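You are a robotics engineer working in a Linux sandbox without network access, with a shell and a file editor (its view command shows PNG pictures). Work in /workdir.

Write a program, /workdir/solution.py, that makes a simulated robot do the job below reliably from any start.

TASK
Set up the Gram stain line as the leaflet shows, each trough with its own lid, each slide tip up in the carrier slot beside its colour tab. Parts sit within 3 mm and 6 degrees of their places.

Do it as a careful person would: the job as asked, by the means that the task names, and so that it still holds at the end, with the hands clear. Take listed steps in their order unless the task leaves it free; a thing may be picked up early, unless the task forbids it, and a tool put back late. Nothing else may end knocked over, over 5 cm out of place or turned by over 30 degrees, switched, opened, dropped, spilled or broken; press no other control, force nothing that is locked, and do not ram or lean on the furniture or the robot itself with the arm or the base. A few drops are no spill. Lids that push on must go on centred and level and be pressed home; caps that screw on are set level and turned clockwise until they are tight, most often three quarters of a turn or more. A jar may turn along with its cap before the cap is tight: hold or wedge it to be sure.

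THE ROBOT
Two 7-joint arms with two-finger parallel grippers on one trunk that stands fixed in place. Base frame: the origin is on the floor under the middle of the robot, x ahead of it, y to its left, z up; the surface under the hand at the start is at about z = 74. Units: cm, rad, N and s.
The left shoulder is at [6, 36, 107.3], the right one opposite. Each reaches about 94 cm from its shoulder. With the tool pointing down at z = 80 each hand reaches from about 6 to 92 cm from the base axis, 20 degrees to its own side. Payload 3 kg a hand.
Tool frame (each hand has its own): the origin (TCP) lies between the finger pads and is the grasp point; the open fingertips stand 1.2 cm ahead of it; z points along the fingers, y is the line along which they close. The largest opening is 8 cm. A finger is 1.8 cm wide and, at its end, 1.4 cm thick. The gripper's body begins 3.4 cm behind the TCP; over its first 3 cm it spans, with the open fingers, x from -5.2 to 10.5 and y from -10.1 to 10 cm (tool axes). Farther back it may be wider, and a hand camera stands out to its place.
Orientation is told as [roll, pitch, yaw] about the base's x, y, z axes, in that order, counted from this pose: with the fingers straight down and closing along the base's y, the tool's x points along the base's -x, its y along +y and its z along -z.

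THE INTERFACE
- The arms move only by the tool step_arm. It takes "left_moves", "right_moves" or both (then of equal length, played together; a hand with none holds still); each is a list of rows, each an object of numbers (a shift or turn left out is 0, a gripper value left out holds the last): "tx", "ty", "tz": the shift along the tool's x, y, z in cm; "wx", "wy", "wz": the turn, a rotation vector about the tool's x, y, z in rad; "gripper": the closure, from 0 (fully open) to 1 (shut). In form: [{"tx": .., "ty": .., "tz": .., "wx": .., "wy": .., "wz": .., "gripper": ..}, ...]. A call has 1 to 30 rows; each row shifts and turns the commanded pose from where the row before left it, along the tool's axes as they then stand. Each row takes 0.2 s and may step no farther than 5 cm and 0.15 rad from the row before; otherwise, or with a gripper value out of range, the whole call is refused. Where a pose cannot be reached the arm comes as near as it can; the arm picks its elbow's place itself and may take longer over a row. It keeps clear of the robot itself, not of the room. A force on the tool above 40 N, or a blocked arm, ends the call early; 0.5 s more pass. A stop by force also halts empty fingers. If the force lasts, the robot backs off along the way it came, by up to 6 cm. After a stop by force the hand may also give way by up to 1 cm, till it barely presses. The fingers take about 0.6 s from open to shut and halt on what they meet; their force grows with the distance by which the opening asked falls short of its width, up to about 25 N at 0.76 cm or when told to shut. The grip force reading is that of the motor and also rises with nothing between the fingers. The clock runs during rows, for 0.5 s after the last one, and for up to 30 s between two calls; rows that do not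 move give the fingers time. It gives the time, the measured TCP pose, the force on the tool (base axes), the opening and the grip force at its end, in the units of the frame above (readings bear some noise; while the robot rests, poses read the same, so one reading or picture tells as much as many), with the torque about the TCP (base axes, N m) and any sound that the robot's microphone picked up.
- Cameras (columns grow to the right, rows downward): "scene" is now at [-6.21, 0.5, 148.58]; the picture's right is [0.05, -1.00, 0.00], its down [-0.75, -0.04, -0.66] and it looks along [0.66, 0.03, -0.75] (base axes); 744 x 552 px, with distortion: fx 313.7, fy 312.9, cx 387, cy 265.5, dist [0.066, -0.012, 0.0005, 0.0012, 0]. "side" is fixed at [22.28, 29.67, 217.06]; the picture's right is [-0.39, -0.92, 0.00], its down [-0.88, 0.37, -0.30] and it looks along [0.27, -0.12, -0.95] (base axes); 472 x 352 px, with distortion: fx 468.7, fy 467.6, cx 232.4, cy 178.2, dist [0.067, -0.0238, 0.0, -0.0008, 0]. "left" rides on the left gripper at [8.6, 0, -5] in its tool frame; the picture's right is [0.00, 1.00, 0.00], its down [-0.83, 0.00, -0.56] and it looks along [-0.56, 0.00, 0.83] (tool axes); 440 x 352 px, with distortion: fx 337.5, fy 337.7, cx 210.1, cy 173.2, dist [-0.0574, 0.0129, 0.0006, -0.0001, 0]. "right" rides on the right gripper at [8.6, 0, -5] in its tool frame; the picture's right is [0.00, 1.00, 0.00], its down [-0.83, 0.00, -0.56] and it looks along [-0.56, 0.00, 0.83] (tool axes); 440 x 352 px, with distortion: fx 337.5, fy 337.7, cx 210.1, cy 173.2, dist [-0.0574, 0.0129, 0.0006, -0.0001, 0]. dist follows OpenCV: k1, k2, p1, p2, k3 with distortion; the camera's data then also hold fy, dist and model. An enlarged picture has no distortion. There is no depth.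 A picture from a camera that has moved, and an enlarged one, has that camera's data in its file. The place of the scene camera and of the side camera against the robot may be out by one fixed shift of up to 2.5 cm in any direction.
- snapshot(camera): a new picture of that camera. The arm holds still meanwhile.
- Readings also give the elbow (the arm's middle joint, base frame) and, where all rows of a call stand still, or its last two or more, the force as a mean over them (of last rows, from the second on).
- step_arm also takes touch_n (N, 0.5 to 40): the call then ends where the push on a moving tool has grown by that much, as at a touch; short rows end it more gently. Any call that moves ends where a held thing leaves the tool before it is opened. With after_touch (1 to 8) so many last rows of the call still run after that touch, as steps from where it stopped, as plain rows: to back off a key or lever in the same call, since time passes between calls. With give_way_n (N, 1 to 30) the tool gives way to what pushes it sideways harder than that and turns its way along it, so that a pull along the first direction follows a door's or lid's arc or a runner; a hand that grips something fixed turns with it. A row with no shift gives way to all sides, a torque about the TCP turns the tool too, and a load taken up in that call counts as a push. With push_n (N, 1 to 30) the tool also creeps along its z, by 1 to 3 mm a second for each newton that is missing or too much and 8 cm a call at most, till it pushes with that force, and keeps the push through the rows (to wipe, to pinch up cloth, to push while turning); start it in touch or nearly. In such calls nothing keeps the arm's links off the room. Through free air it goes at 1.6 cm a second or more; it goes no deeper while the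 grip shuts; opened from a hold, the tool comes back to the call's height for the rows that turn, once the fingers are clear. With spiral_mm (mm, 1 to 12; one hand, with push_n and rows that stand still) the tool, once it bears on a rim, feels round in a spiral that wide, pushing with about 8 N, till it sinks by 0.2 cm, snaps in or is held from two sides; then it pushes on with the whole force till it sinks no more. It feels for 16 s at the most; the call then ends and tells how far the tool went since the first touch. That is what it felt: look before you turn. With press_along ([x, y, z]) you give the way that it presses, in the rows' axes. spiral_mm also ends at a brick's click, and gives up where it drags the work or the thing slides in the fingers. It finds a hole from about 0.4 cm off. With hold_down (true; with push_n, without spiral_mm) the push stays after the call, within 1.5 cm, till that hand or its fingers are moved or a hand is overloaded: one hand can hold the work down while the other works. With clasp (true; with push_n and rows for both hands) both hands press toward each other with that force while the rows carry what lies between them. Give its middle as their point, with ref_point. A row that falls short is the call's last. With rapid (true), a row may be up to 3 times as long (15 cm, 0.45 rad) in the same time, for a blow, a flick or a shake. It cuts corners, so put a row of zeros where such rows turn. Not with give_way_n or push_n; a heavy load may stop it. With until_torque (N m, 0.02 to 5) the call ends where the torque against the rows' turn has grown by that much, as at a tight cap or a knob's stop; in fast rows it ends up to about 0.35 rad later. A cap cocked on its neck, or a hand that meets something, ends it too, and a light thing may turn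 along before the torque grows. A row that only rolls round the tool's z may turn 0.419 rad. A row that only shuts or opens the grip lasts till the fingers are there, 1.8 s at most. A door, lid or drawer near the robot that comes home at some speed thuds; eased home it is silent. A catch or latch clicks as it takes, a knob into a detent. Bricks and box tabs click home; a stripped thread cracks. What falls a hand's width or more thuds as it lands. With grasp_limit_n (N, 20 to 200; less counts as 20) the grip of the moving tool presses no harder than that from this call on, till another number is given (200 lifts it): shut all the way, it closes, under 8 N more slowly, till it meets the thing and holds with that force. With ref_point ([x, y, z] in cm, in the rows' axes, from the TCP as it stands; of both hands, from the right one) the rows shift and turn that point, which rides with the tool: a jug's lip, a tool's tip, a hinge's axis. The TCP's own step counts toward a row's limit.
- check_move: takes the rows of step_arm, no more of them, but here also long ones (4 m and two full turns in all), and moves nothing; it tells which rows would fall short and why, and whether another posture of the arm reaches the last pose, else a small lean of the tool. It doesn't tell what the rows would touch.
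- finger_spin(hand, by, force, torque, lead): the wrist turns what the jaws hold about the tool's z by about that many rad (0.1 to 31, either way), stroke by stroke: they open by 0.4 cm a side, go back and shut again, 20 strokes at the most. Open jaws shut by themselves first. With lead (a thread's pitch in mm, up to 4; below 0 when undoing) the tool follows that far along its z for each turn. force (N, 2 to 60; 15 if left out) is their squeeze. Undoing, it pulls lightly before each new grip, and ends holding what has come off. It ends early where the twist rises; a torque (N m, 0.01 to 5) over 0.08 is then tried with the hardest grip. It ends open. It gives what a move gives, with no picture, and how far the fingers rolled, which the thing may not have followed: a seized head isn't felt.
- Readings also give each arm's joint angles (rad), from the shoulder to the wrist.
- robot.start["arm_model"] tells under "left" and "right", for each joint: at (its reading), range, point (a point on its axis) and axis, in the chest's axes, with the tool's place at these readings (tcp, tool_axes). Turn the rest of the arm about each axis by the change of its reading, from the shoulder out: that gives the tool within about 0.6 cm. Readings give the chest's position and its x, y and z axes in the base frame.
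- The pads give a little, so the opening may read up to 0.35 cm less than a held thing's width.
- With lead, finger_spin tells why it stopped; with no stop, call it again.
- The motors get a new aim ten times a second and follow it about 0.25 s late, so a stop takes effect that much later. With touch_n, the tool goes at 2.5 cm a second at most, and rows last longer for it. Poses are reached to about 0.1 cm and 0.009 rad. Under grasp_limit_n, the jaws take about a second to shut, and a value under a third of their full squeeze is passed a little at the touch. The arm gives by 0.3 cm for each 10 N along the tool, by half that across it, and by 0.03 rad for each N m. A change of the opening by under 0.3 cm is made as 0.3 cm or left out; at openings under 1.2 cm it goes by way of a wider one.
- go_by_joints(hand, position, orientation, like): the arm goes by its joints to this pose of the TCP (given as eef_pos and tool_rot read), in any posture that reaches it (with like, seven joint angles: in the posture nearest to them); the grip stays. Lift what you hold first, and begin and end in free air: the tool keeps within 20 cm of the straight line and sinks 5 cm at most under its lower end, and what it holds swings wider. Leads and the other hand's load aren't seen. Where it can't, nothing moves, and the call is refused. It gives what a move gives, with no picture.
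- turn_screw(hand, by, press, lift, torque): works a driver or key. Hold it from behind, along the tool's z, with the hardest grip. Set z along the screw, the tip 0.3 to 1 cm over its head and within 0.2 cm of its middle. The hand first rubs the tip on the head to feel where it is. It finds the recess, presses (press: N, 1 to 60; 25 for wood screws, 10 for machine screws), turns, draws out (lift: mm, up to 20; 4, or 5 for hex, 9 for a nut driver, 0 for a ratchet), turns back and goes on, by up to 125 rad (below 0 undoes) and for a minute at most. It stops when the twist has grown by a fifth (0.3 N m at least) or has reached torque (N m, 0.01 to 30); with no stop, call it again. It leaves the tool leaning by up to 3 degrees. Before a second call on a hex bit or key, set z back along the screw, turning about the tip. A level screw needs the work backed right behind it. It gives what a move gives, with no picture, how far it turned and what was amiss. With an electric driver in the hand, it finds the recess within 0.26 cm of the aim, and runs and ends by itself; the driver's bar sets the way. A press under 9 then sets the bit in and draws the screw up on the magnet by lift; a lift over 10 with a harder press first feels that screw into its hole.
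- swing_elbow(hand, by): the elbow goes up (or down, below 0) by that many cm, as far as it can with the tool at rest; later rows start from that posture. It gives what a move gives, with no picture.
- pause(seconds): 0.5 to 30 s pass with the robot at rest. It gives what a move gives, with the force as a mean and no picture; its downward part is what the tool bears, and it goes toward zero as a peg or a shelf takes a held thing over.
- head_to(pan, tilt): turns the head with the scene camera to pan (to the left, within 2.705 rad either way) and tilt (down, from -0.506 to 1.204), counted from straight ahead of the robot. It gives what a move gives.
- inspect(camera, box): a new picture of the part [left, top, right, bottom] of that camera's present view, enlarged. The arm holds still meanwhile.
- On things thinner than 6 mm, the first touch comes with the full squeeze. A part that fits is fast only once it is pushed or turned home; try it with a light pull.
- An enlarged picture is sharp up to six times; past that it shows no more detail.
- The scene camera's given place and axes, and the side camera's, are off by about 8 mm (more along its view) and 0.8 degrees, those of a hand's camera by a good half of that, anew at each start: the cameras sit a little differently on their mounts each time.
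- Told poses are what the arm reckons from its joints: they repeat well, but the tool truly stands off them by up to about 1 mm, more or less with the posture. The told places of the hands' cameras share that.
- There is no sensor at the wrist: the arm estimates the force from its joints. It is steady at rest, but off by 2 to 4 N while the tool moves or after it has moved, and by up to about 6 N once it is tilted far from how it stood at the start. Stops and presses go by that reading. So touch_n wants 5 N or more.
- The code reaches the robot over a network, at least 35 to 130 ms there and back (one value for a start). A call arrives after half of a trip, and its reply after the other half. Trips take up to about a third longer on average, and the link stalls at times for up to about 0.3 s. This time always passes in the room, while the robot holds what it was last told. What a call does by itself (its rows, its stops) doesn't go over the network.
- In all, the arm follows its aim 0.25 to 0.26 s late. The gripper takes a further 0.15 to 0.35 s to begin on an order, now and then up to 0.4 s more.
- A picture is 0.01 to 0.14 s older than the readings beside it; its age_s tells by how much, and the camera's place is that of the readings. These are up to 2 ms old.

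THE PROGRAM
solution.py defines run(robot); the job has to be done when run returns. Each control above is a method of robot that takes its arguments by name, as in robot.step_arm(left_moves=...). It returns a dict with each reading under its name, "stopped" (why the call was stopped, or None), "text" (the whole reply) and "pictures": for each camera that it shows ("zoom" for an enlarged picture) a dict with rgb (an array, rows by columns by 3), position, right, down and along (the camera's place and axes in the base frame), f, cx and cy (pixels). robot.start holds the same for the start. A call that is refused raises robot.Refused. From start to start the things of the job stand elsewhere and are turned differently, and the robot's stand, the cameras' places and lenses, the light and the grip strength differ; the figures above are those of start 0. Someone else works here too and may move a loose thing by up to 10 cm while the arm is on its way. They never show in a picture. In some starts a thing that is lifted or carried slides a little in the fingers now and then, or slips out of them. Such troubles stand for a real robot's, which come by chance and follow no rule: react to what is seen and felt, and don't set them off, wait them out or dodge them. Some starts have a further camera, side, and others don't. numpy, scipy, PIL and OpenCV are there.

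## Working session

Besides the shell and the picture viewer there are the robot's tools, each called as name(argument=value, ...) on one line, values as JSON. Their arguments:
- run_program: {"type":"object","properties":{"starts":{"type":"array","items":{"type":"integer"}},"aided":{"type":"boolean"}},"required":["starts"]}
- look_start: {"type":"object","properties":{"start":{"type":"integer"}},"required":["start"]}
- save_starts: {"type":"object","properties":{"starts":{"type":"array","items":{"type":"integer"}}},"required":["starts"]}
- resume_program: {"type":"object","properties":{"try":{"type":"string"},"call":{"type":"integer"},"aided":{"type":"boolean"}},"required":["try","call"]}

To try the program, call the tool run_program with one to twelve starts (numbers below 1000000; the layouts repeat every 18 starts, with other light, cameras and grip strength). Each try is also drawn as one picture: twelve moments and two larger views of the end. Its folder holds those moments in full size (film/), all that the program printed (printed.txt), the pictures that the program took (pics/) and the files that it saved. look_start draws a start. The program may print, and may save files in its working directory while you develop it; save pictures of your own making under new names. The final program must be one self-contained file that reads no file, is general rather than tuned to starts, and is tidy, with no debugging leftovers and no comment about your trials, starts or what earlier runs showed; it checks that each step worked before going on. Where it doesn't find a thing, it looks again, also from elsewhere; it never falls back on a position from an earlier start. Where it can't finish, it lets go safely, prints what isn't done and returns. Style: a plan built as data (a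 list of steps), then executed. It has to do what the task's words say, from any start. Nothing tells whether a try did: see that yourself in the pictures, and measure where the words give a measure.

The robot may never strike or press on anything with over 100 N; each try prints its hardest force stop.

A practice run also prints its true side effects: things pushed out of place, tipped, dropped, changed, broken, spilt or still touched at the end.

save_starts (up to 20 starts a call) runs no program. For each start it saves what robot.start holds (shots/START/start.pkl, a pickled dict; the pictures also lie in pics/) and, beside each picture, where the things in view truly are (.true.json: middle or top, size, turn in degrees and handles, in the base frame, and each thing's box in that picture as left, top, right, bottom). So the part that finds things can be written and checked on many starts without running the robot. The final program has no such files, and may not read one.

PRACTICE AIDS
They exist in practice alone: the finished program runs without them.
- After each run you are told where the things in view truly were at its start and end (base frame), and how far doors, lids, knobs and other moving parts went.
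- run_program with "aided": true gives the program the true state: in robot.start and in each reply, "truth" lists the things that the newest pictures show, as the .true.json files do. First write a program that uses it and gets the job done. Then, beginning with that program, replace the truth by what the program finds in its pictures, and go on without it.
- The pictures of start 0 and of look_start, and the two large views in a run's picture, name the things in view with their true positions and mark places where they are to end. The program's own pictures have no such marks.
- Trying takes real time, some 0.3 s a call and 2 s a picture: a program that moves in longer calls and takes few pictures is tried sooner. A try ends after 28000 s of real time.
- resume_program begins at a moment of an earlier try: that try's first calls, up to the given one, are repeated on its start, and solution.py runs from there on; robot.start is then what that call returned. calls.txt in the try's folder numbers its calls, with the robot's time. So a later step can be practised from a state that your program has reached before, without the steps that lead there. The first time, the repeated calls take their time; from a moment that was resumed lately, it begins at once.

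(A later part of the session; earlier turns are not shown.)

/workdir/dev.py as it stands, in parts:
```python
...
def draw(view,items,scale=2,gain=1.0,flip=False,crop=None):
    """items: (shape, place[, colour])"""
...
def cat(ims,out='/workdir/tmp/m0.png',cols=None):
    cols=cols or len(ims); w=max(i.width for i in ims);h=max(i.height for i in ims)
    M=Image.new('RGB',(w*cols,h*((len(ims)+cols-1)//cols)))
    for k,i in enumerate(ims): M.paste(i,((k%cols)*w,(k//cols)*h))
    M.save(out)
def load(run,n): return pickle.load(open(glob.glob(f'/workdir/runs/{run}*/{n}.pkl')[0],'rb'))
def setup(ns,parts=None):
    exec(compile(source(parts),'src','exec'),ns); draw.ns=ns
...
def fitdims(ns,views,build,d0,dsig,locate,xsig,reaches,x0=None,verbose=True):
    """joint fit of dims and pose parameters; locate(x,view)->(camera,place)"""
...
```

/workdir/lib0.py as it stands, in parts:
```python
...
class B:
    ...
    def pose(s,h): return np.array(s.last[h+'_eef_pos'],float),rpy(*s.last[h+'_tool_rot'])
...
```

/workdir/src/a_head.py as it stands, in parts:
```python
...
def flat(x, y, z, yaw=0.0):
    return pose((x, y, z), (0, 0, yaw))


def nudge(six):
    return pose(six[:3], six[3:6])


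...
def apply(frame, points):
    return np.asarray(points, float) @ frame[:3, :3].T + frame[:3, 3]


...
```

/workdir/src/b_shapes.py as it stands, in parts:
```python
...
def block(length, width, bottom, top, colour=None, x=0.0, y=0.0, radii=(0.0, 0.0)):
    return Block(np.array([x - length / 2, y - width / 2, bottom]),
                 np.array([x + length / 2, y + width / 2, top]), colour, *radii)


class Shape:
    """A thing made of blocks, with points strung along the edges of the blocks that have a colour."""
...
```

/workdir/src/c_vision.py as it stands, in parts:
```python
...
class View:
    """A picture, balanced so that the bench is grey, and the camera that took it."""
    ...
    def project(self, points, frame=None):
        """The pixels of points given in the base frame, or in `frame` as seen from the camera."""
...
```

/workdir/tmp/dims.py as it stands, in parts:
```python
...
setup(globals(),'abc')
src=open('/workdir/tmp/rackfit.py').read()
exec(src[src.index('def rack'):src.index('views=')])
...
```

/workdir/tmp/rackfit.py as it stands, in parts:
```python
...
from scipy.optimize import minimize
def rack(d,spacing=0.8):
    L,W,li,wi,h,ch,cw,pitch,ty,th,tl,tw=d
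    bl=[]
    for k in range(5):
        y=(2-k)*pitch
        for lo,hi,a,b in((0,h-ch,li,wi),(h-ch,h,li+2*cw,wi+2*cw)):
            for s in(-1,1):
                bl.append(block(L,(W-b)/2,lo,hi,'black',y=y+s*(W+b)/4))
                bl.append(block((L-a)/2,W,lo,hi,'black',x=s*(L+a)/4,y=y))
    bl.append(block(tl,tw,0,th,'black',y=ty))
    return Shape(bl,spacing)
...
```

View /workdir/start0/pics/000_scene.png

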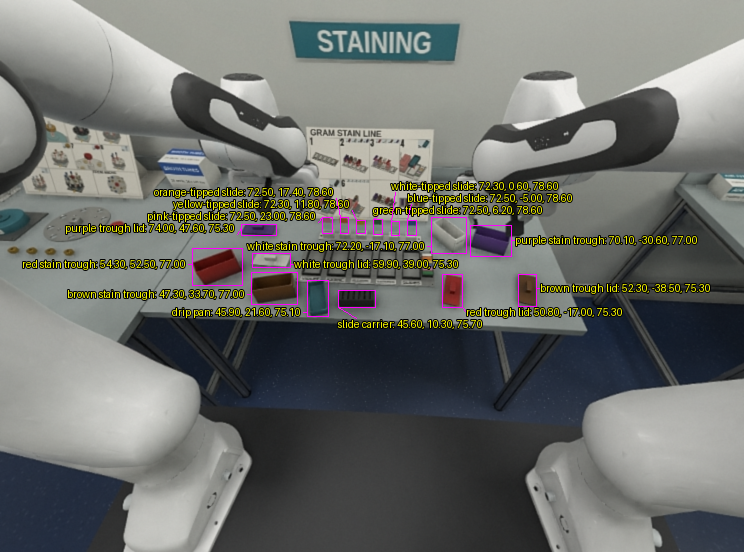

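View /workdir/tmp/s0.png

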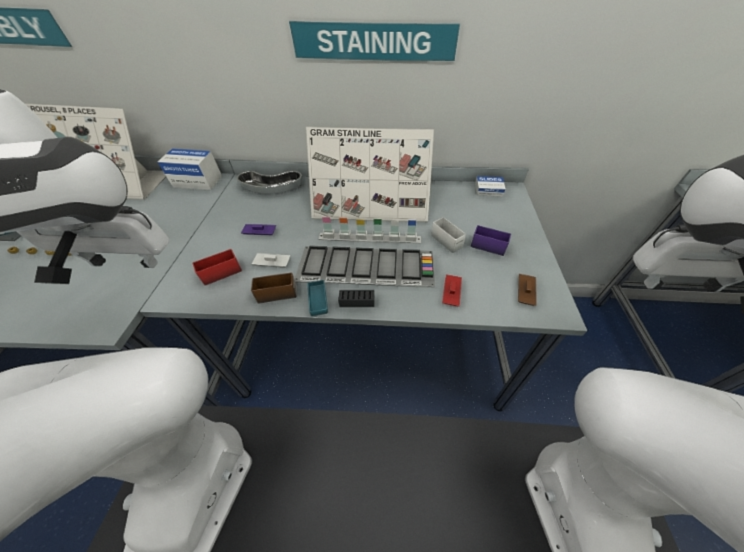

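View /workdir/tmp/s1.png

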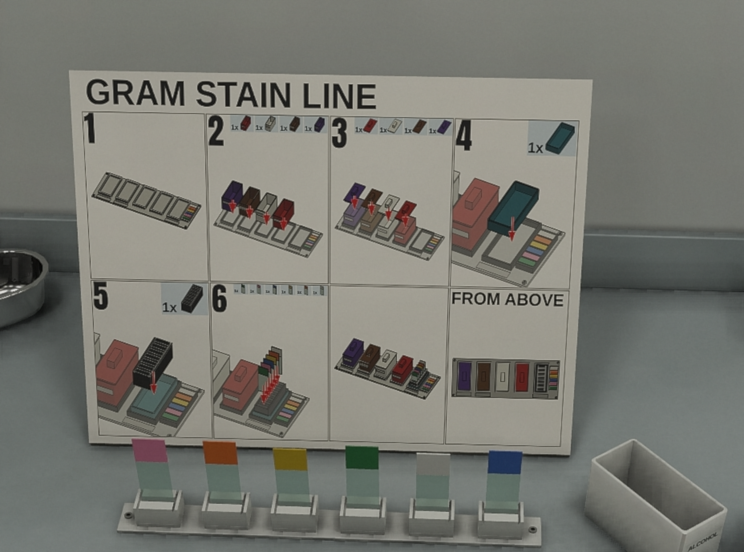

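View /workdir/tmp/s2.png

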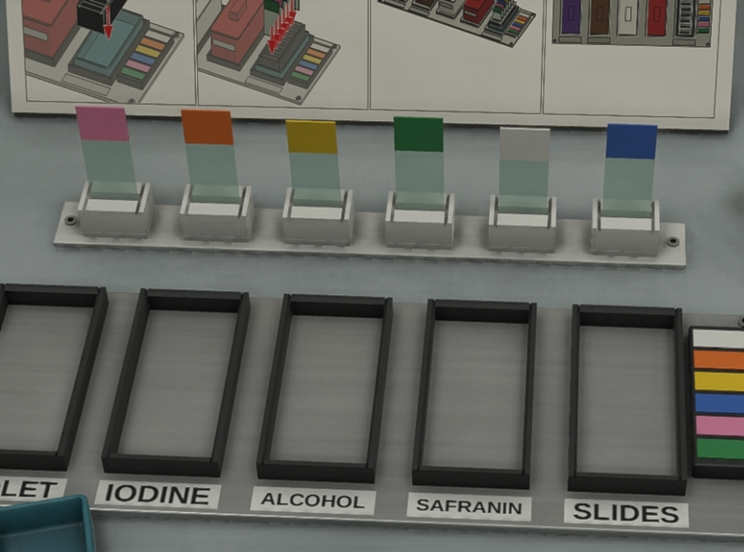

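```bash
cd /workdir; cat > tmp/leaf.py <<'EOF'
import sys; sys.path.insert(0,'/workdir')
from dev import *
setup(globals(),'abc')
from scipy.optimize import least_squares
src=open('/workdir/tmp/rackfit.py').read()
exec(src[src.index('def rack'):src.index('d0=')])
d=[11.75,5.76,10.9,4.87,1.12,0.3,0.12,7.6,-20.1,1.0,9.52,3.34]
RACK=rack(d); R=flat(60.2,10.14,74.45)
v=View(load('006','s2'),np.eye(4),(130,138,138))
x,sh=fit([(v,RACK,lambda x:(v.told@nudge(x),R))],[2,2,2,.015,.015,.015],(40,25,12,6,3,2))
print(x,sh); C=nudge(x); v.pose=v.told@C
v1=View(load('006','s1'),C,(130,138,138))
px=np.array([(69,70),(592,80),(571,455),(91,443)],float)
def corners(p):
    F=flat(p[0],p[1],74,p[2])@pose(turn=(0,p[3],0))
    return apply(F,[[0,p[4]/2,p[5]],[0,-p[4]/2,p[5]],[0,-p[4]/2,0],[0,p[4]/2,0]])
r=least_squares(lambda p:(v1.project(corners(p))-px).ravel(),[78,9,0,.3,36,27]); print(r.x,r.fun, corners(r.x))
cat([draw(v,[(RACK,R)],1)])
EOF
python tmp/leaf.py; python - <<'EOF'
import json
for s in range(18):
    t=json.load(open(f'/workdir/shots/{s}/pics/000_scene.true.json'))
    if s==0: print(json.dumps(t)[:1500])
EOF
```

```text
[ 1.242  0.468  0.643  0.006  0.    -0.002] [0.8461856842041016]
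[82.128  9.885  0.015  0.516 42.046 30.15 ] [ 0.289  0.484  0.763 -0.451 -0.818 -0.294 -0.331  0.266] [[ 96.697  31.127 100.22 ]
 [ 97.322 -10.915 100.22 ]
 [ 82.44  -11.136  74.   ]
 [ 81.815  30.906  74.   ]]
{"time_s": 0.0, "things": [{"name": "purple stain trough", "centre": [70.1, -30.6, 77.0], "size": [4.8, 10.8, 6.0], "yaw": 160.0, "tilt": 0, "foot_top_z": [74.0, 80.0], "box": [470, 225, 511, 256]}, {"name": "purple trough lid", "centre": [74.0, 47.6, 75.3], "size": [4.8, 10.8, 2.6], "yaw": -179.0, "tilt": 0, "foot_top_z": [74.0, 76.6], "box": [241, 224, 276, 235]}, {"name": "brown stain trough", "centre": [47.3, 33.7, 77.0], "size": [4.8, 10.8, 6.0], "yaw": -166.0, "tilt": 0, "foot_top_z": [74.0, 80.0], "box": [251, 272, 297, 304]}, {"name": "brown trough lid", "centre": [52.3, -38.5, 75.3], "size": [4.8, 10.8, 2.6], "yaw": 76.0, "tilt": 0, "foot_top_z": [74.0, 76.6], "box": [518, 274, 536, 306]}, {"name": "white stain trough", "centre": [72.2, -17.1, 77.0], "size": [4.8, 10.8, 6.0], "yaw": -51.0, "tilt": 0, "foot_top_z": [74.0, 80.0], "box": [431, 217, 466, 253]}, {"name": "white trough lid", "centre": [59.9, 39.0, 75.3], "size": [4.8, 10.8, 2.6], "yaw": 178.0, "tilt": 0, "foot_top_z": [74.0, 76.6], "box": [252, 253, 290, 267]}, {"name": "red stain trough", "centre": [54.3, 52.5, 77.0], "size": [4.8, 10.8, 6.0], "yaw": 35.0, "tilt": 0, "foot_top_z": [74.0, 80.0], "box": [192, 248, 242, 285]}, {"name": "red trough lid", "centre": [50.8, -17.0, 75.3], "size": [4.8, 10.8, 2.6], "yaw": 80.0, "tilt": 0, "foot_top_z": [74.0, 76.6], "box": [442, 274, 462, 307]}, {"name": "drip pan", "centre": [45.9, 21.6, 75.1], "size": [4.8, 10.8, 2.2], "yaw": -75.0, "tilt": 0, "foot_top_z": [74.
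```

```bash
cd /workdir; python - <<'EOF'
import json,glob,numpy as np
for s in range(18):
    T={}
    for f in glob.glob(f'/workdir/shots/{s}/pics/*.true.json'):
        for t in json.load(open(f))['things']: T[t['name']]=t
    sl=[t for n,t in T.items() if 'tipped' in n]
    sx=np.mean([t['centre'][0] for t in sl]); sy=np.mean([t['centre'][1] for t in sl])
    def sh(n): 
        if n not in T: return '    --     '
        t=T[n]; return '%3.0f,%3.0f,%4.0f'%(t['centre'][0],t['centre'][1],(t['yaw']+180)%180-90)
    print('%2d rack %3.0f %3.0f |'%(s,sx-12.2,sy+1.15),' | '.join(sh(c+' stain trough') for c in('purple','brown','white','red')),'||',' | '.join(sh(c+' trough lid') for c in('purple','brown','white','red')),'||',sh('drip pan'),'|',sh('slide carrier'),len(T))
print(list(T))
EOF
python - <<'EOF'
import pickle
s=pickle.load(open('/workdir/shots/6/start.pkl','rb'))
print([k for k in s]); print(s['arm_model']['left']); print(s['text'][:100])
for n in range(18):
    s=pickle.load(open(f'/workdir/shots/{n}/start.pkl','rb')); print(n,s['left_eef_pos'],s['left_tool_rot'],s['right_eef_pos'],s['right_tool_rot'],s['head pan, tilt'],s['chest position'],list(s['pictures']))
EOF
```

```text
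 0 rack  60  10 |  70,-31,  70 |  47, 34, -76 |  72,-17,  39 |  54, 52, -55 ||  74, 48, -89 |  52,-38, -14 |  60, 39,  88 |  51,-17, -10 ||  46, 22,  15 |  46, 10, -87 16
 1 rack  65  -5 |  62,-40,  -3 |  54, 20,  16 |  76,-34, -52 |  52, 33,   2 ||  71, 36,   4 |  59,-56,   1 |  76, 22, -24 |  53,-32,   2 ||  52,  2,  75 |  51,-16, -74 16
 2 rack  60   0 |  76,-41,  70 |  53, 25,  -4 |  62,-31, -16 |  49, 40,  42 ||  70, 35,  -4 |  58,-44, -24 |  69, 26,   4 |  48,-28, -53 ||  46,  3,  77 |  45,-13,  89 16
 3 rack  55  -5 |  67,-44, -49 |  44, 20,   4 |  65,-31,   2 |  53, 31,  56 ||  73, 24, -90 |  52,-46, -52 |  62, 19,   7 |  51,-30,   8 ||  40,  7,  89 |  41,-18,  57 16
 4 rack  60  -5 |  70,-45, -15 |  48, 18,  63 |  68,-33,  -1 |  48, 31, -89 ||  61, 35, -76 |  52,-42,  -4 |  70, 18,   4 |  52,-33,  -5 ||  46,  3,  14 |  47,-22,  85 16
 5 rack  65  -5 |  76,-48, -14 |  54, 25, -39 |  72,-36,  13 |  56, 42,  55 ||  82, 40,  33 |  58,-48,  89 |  72, 21, -13 |  51,-33, -69 ||  51, 10, -75 |  52, -8, -89 16
 6 rack  70  10 |  78,-33, -25 |  59, 34,   8 |  77,-21,  16 |  60, 46, -90 ||  84, 48,  26 |  62,-29,   3 |  81, 34, -57 |  59,-19, -28 ||  54, 15, -90 |  56, -4, -83 16
 7 rack  50   5 |  65,-39,  30 |  47, 30,   8 |  58,-24,  -6 |  37, 43,   2 ||  52, 43,  83 |  42,-40,  46 |  60, 30, -28 |  38,-26,  66 ||  37,  6,  86 |  36,-13, -20 16
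 8 rack  40   0 |  50,-41,  45 |  29, 29, -58 |  47,-29,  -8 |  31, 40,  10 ||  58, 39, -40 |  37,-41,  85 |  49, 28, -15 |  28,-29,  34 ||  26, -1,  39 |  27,-14, -80 16
 9 rack  60  10 |  69,-29,  25 |  48, 35,  -1 |  71,-16,  70 |  47, 46,  60 ||  60, 50,  10 |  51,-26, -40 |  75, 35,   6 |  51,-16,   5 ||  46, 22, -31 |  48, -0,  73 16
10 rack  60  -5 |  61,-47, -27 |  50, 23,   1 |  71,-33, -78 |  54, 41, -48 ||  68, 35,  65 |  49,-45,  77 |  78, 17,  -4 |  50,-29, -43 ||  48,  4,  72 |  48,-15, -87 16
11 rack  60   0 |  71,-35,   8 |  52, 26,   1 |  70,-26,  31 |  52, 37, -45 ||  80, 32,  40 |  54,-36,  35 |  66, 27, -19 |  48,-24, -16 ||  46, 16,  73 |  46, -4,  73 16
12 rack  60  -5 |  69,-51, -87 |  50, 19,   8 |  66,-35, -52 |  52, 37,  68 ||  78, 32, -30 |  52,-52, -50 |  69, 18, -30 |  52,-33,  -9 ||  48,  1,  75 |  44,-14, -90 16
13 rack  65  -5 |  77,-46,  40 |  53, 24,  24 |  76,-32,  60 |  56, 40, -17 ||  77, 31, -68 |  64,-39, -82 |  76, 19, -17 |  51,-28, -41 ||  51, 10,  -8 |  51, -5,  69 16
14 rack  60  10 |  68,-35,  35 |  51, 35, -11 |  67,-17,  10 |  54, 51,  -6 ||  73, 52, -14 |  52,-29,  11 |  66, 36, -17 |  46,-16,  79 ||  46, 23, -84 |  46,  2,  30 16
15 rack  50   5 |  59,-36, -13 |  42, 36,  11 |  57,-27,  23 |  40, 48,  58 ||  53, 47,  52 |  44,-42, -32 |  58, 34, -27 |  40,-25, -72 ||  36, 16,  69 |  38, -9, -66 16
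16 rack  55  -5 |  65,-51,  19 |  42, 20,  66 |  59,-38,  76 |  45, 36, -23 ||  63, 36,  56 |  45,-52,  23 |  60, 22,   0 |  45,-34,  -6 ||  41,  6, -80 |  43,-17, -89 16
17 rack  60   5 |  60,-43, -80 |  50, 30, -32 |  66,-25, -30 |  54, 46,  54 ||  72, 44,  28 |  48,-34, -17 |  75, 31,  -4 |  49,-21,  14 ||  46, 17,  15 |  45, -4,  79 16
['purple stain trough', 'purple trough lid', 'brown stain trough', 'brown trough lid', 'white stain trough', 'white trough lid', 'red stain trough', 'red trough lid', 'drip pan', 'slide carrier', 'green-tipped slide', 'pink-tipped slide', 'blue-tipped slide', 'yellow-tipped slide', 'orange-tipped slide', 'white-tipped slide']
['stopped', 'text', 'clock', 'left_eef_pos', 'left_tool_rot', 'left_force', 'left_moment', 'left_opening', 'left_grip_force', 'left_joint angles', 'left_elbow', 'right_eef_pos', 'right_tool_rot', 'right_force', 'right_moment', 'right_opening', 'right_grip_force', 'right_joint angles', 'right_elbow', 'chest position', 'chest axes', 'head pan, tilt', 'pictures', 'arm_model']
{'at': [0.13474, 0.05044, 0.08535, 2.07764, -0.00559, 1.01316, 0.22288], 'range': [[-2.86234, 2.86234], [-1.72788, 1.72788], [-2.86234, 2.86234], [0.10472, 3.03687], [-2.86234, 2.86234], [-0.57596, 3.12414], [-3.64774, 2.07694]], 'point': [[6.0, 36.0, 0.0], [6.0, 36.0, 0.0], [7.58, 35.79, 31.56], [15.62, 33.99, 31.14], [51.67, 25.87, 17.84], [51.67, 25.87, 17.84], [60.26, 23.93, 7.14]], 'axis': [[0.0, 0.0, -1.0], [0.1343, 0.9909, 0.0], [-0.05, 0.0068, -0.9987], [0.2182, 0.9759, -0.0043], [-0.8278, 0.1874, 0.5288], [0.2211, 0.9753, 0.0005], [-0.0005, -0.0004, 1.0]], 'slides': [False, False, False, False, False, False, False], 'tcp': [60.26, 23.93, -2.86], 'tool_axes': [[-1.0, 0.0001, -0.0005], [0.0001, 1.0, 0.0004], [0.0005, 0.0004, -1.0]]}
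clock: 0.0
left_eef_pos: [60.28, 23.96, 104.45]
left_tool_rot: [0.0, 0.0, 0.0]
left_force: [0.0, 0.0
0 [56.22, 28.13, 99.2] [0.0, 0.0, 0.0] [47.54, -21.64, 102.89] [-0.002, 0.002, 0.002] [0.049, 0.845] [-0.01, 0.02, 107.32] ['scene', 'right', 'left', 'side']
1 [48.07, 6.58, 98.43] [0.0, 0.0, 0.0] [48.92, -45.05, 105.78] [0.0, 0.0, 0.002] [-0.124, 0.813] [-0.01, 0.02, 107.3] ['scene', 'right', 'left', 'side']
2 [67.24, 19.0, 99.15] [0.0, 0.0, 0.0] [48.06, -28.59, 102.78] [0.0, 0.0, -0.001] [0.038, 0.841] [0.0, -0.03, 107.3] ['scene', 'right', 'left', 'side']
3 [61.13, 2.69, 101.9] [0.0, 0.0, 0.001] [41.2, -38.22, 104.05] [0.002, -0.002, 0.002] [-0.094, 0.885] [-0.02, 0.0, 107.29] ['scene', 'right', 'left', 'side']
4 [40.64, 5.67, 106.65] [0.0, 0.0, 0.0] [43.99, -41.28, 104.12] [0.0, 0.0, 0.002] [-0.031, 0.859] [-0.01, -0.01, 107.31] ['scene', 'right', 'left', 'side']
5 [48.11, 5.99, 104.49] [0.002, 0.0, -0.002] [45.14, -28.89, 103.04] [0.0, 0.0, 0.002] [-0.035, 0.824] [0.0, 0.02, 107.32] ['scene', 'right', 'left', 'side']
6 [60.28, 23.96, 104.45] [0.0, 0.0, 0.0] [50.18, -24.89, 105.91] [0.0, 0.0, 0.002] [0.086, 0.791] [0.01, 0.02, 107.3] ['scene', 'right', 'left', 'side']
7 [63.6, 13.71, 106.86] [0.0, 0.0, 0.002] [54.6, -39.06, 106.29] [0.0, 0.0, 0.0] [0.047, 0.923] [0.01, -0.0, 107.3] ['scene', 'right', 'left', 'side']
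8 [40.71, 5.45, 104.86] [0.002, -0.005, 0.0] [48.35, -34.56, 107.06] [0.0, 0.002, -0.002] [0.019, 0.988] [-0.01, 0.0, 107.26] ['scene', 'right', 'left', 'side']
9 [51.95, 16.83, 100.4] [0.0, -0.001, 0.0] [54.07, -27.09, 102.55] [0.0, -0.002, 0.0] [0.175, 0.867] [0.01, -0.0, 107.31] ['scene', 'right', 'left', 'side']
10 [42.86, 56.13, 106.74] [0.0, 0.0, 0.002] [51.55, -40.06, 107.83] [0.0, 0.0, 0.0] [0.002, 0.833] [-0.0, 0.01, 107.29] ['scene', 'right', 'left', 'side']
11 [54.69, 11.17, 101.72] [0.0, 0.0, 0.002] [57.15, -28.07, 106.05] [0.0, 0.0, 0.0] [-0.009, 0.852] [-0.01, 0.0, 107.32] ['scene', 'right', 'left', 'side']
12 [48.25, 5.2, 99.3] [0.003, -0.002, 0.0] [45.24, -42.49, 101.28] [0.0, 0.0, 0.0] [-0.124, 0.848] [-0.0, 0.01, 107.29] ['scene', 'right', 'left', 'side']
13 [64.25, 18.64, 100.33] [0.002, 0.002, 0.0] [51.76, -30.42, 102.12] [0.002, 0.002, 0.0] [-0.028, 0.827] [0.01, 0.0, 107.31] ['scene', 'right', 'left', 'side']
14 [61.18, 19.01, 104.68] [0.0, 0.0, 0.0] [64.53, -22.86, 101.95] [0.0, 0.0, 0.0] [0.112, 0.859] [-0.02, 0.01, 107.29] ['scene', 'right', 'left', 'side']
15 [51.53, 9.87, 101.34] [0.0, 0.0, 0.002] [47.79, -31.19, 108.41] [0.0, 0.002, 0.0] [0.054, 0.909] [-0.0, -0.0, 107.3] ['scene', 'right', 'left', 'side']
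16 [61.56, 11.81, 101.6] [0.0, 0.0, 0.0] [51.78, -37.08, 107.01] [0.0, 0.0, 0.0] [-0.112, 0.883] [-0.0, -0.0, 107.3] ['scene', 'right', 'left', 'side']
17 [66.99, 16.28, 103.1] [0.0, -0.002, 0.002] [61.99, -29.41, 98.08] [0.0, 0.0, 0.002] [0.047, 0.843] [-0.0, -0.01, 107.3] ['scene', 'right', 'left', 'side']
```

```bash
cd /workdir; python - <<'EOF'
from dev import *
ims=[Image.fromarray(load('005',f'sl{k}')['rgb']).rotate(180).resize((660,528),Image.BICUBIC) for k in range(4)]
cat(ims,cols=2)
for k in range(4): print(load('005',f'sl{k}')['tool']['right'][0], load('005',f'sl{k}')['cam'])
EOF
```

```text
[72.6  -5.02 85.  ] right
[72.55 -4.99 82.01] right
[72.57 -5.04 88.02] right
[61.98 -5.08 87.96] right
```

View /workdir/tmp/m0.png

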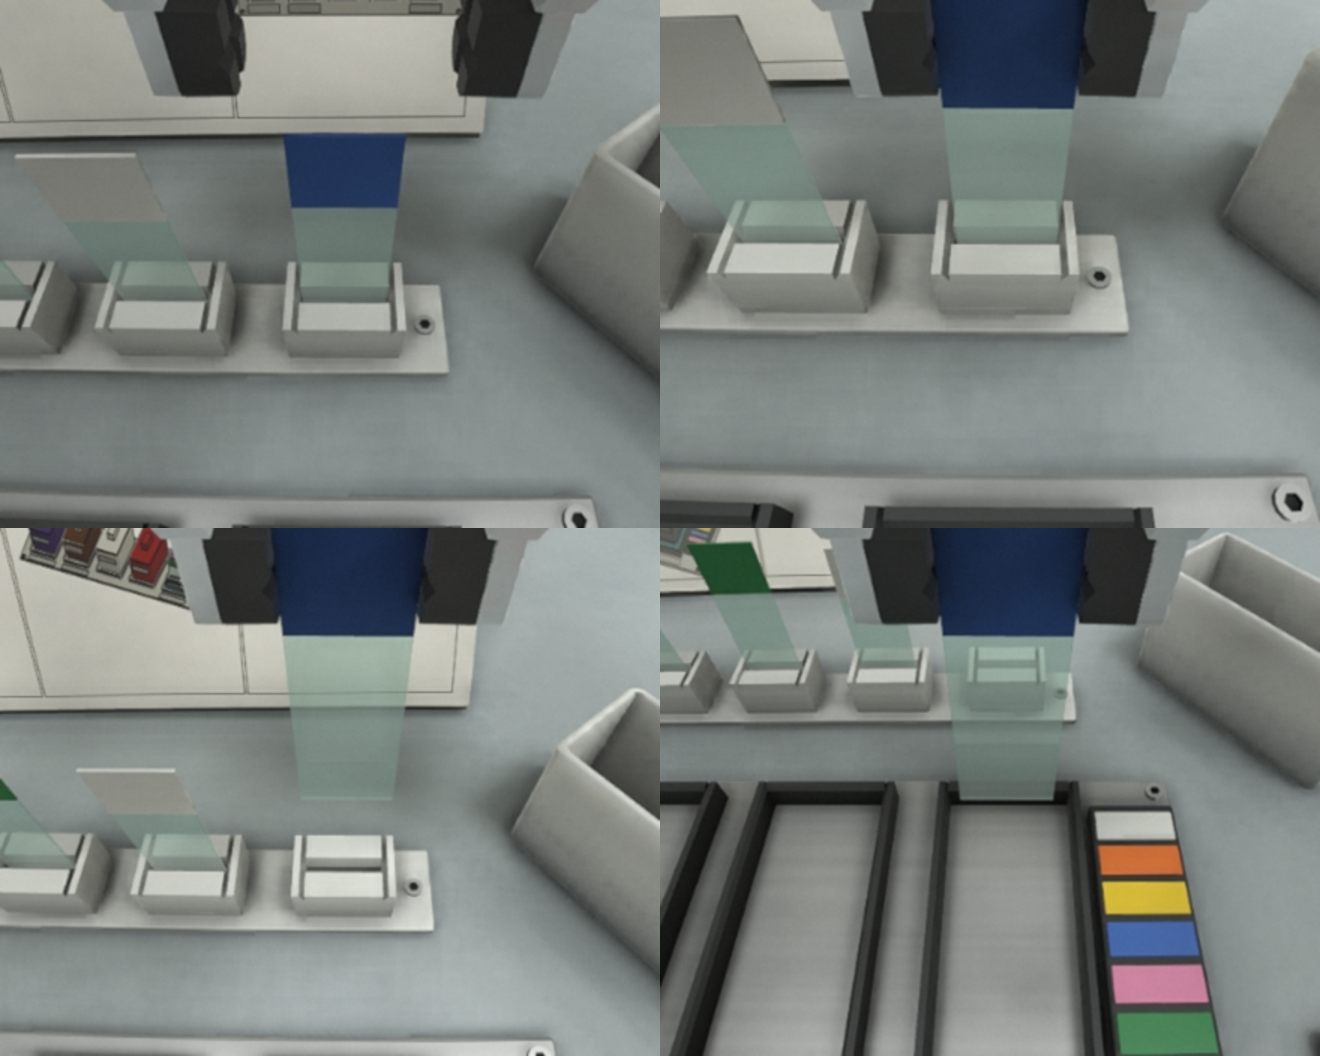

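```bash
cd /workdir; cat > tmp/stand.py <<'EOF'
import sys; sys.path.insert(0,'/workdir')
from dev import *
setup(globals(),'abc')
def stand(d):
    L,W,h,hx,hy,hz,p=d
    return Shape([block(W,L,0,h,'white')]+[block(hx,hy,h,hz,'white',y=(k-2.5)*p) for k in range(6)],0.3)
C,R=pickle.load(open('/workdir/tmp/calR.pkl','rb')); print(R[:3,3])
views=[View(load('005',f'sl{k}'),C,(150,160,162)) for k in (0,1,2)]+[View(load('005',f'R{k}'),C,(150,160,162)) for k in range(8)]
loc=lambda x,v:(v.pose,flat(72.4,9.0,74)@flat(*x))
d,x=fitdims(globals(),views,stand,[35,3.4,0.3,2.0,3.6,2.4,5.6],[1,1,.2,.5,.3,.3,.1],loc,[.5,.5,0,.01],(14,9,6,4,3,2,2))
P=loc(x,views[0])[1]
cat([draw(views[k],[(stand(d),P)],2,1,True) for k in(0,2,5,8)],cols=2)
EOF
python tmp/stand.py; sed -n 1,200p tmp/dims2.py | head -60
```

```text
import sys; sys.path.insert(0,'/workdir')
from dev import *
setup(globals(),'abc')
src=open('/workdir/tmp/dims.py').read()
exec(src[src.index('fing='):src.index('E=[]')])
exec(src[src.index('import meas'):src.index('a=meas')])
CR=pickle.load(open('/workdir/tmp/calR.pkl','rb'))
ims=[]
def run(name,build,d0,ds,views,C,P,zs=0.0):
    loc=lambda x,v:(v.told@C,P@flat(*x))
    x,s=fit([(v,build(d0),lambda x,v=v:loc(x,v)) for v in views],[.3,.3,zs,.03],(9,6,4,3)); print(name,x,np.array(s))
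    d,x=fitdims(globals(),views,build,np.array(d0),ds,loc,[.3,.3,zs,.03],(4,3,2,2),x)
    for v in views[:2]: ims.append(draw(v,[(build(d),loc(x,v)[1])],1,1.3,True))
    return loc(x,views[0])[1]
r=np.radians
PL=run('lid',lambda d:Shape([block(d[0],d[1],d[2],d[3],'brown',radii=(.1,.07))]),[10.8,4.8,.7,1.0],[.1,.1,.2,.2],[V('004','lid1'),V('004','lid2')],CR,flat(52.3,-38.5,74,r(76-90)))
run('trough',lambda d:Shape([block(d[0],d[1],0,d[2],'purple',radii=(d[3],d[4]))]),[10.8,4.8,6,.3,.12],[.1,.1,.2,.03,.1],[V('005','tr1'),V('005','tr2')],CR,flat(70.1,-30.6,74,r(70)),.2)
run('trough',lambda d:Shape([block(d[0],d[1],0,d[2],'brown',radii=(d[3],d[4]))]),[10.8,4.8,6,.3,.12],[.1,.1,.2,.03,.1],[V('004','tr1'),V('004','tr2'),V('004','pan1')],CL,flat(47.3,33.7,74,r(104)),.2)
run('pan',lambda d:Shape([block(d[0],d[1],0,d[2],'teal',radii=(d[3],d[4]))]),[10.8,4.8,2.2,.3,.12],[.1,.1,.2,.03,.1],[V('004','pan1'),V('004','pan2'),V('004','tr1')],CL,flat(45.9,21.6,74,r(15)),.2)
run('carrier',lambda d:Shape([block(d[0],d[1],0,d[2],'black')]),[9.9,3.6,3.4],[.1,.1,.2],[V('005','car1'),V('005','car3'),V('004','car1'),V('004','car2')],CR,flat(45.6,10.3,74,r(93)),.2)
cat(ims,cols=5)
p=cal(V('004','lid2'),CR)
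a=meas.rect(p,apply(PL,[0,-.7,0]),PL[:3,0],[0,0,1],(-6,6),(4,-1),70,1.8)
b=meas.rect(p,apply(PL,[0,-2.4,0]),PL[:3,0],[0,0,1],(-6,6),(4,-1),70,1.8)
c=meas.rect(cal(V('004','lid1'),CR),apply(PL,[0,0,2.6]),PL[:3,0],PL[:3,1],(-6,6),(2.5,-2.5),70,1.3)
d=meas.rect(cal(V('004','pan1'),CL),[45.9,21.6,76.2],flat(0,0,0,r(15))[:3,0],flat(0,0,0,r(15))[:3,1],(-6,6),(2.7,-2.7),70,1.3)
cat([a,b,c,d],'/workdir/tmp/m1.png',2)Traceback (most recent call last):
  File "/workdir/tmp/stand.py", line 7, in <module>
    C,R=pickle.load(open('/workdir/tmp/calR.pkl','rb')); print(R[:3,3])
    ^^^
ValueError: too many values to unpack (expected 2)
```

View /workdir/tmp/m0.png

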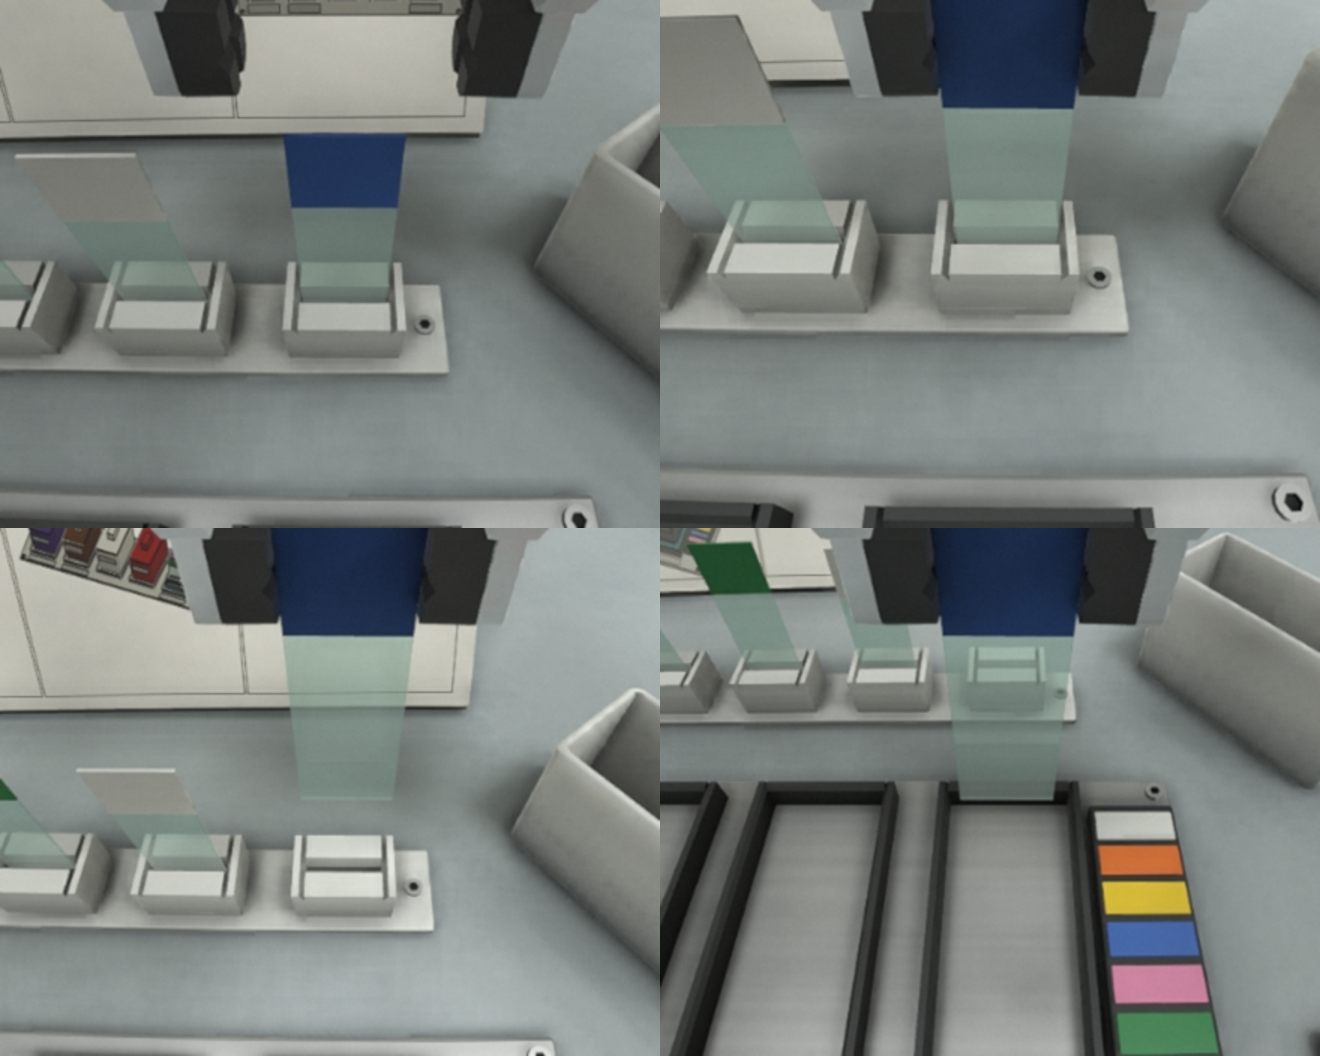

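```bash
cd /workdir; sed -i 's/^C,R=.*/C=pickle.load(open("\/workdir\/tmp\/calR.pkl","rb"))/' tmp/stand.py; sed -i 's/,2,1,True) for k in(0,2,5,8)\],cols=2)/,1,1,True) for k in(0,2,5,8)],cols=2)/' tmp/stand.py; python tmp/stand.py
```

```text
dims [34.718  3.252  0.287  2.245  3.587  2.377  5.588] 
 sd  [0.033 0.011 0.018 0.024 0.013 0.014 0.007] 
 x [-0.073  0.03   0.    -0.001] 
 med [0.218 0.328 0.531 0.818 1.066 0.518 0.16  0.779 1.135 0.293 0.944]
```

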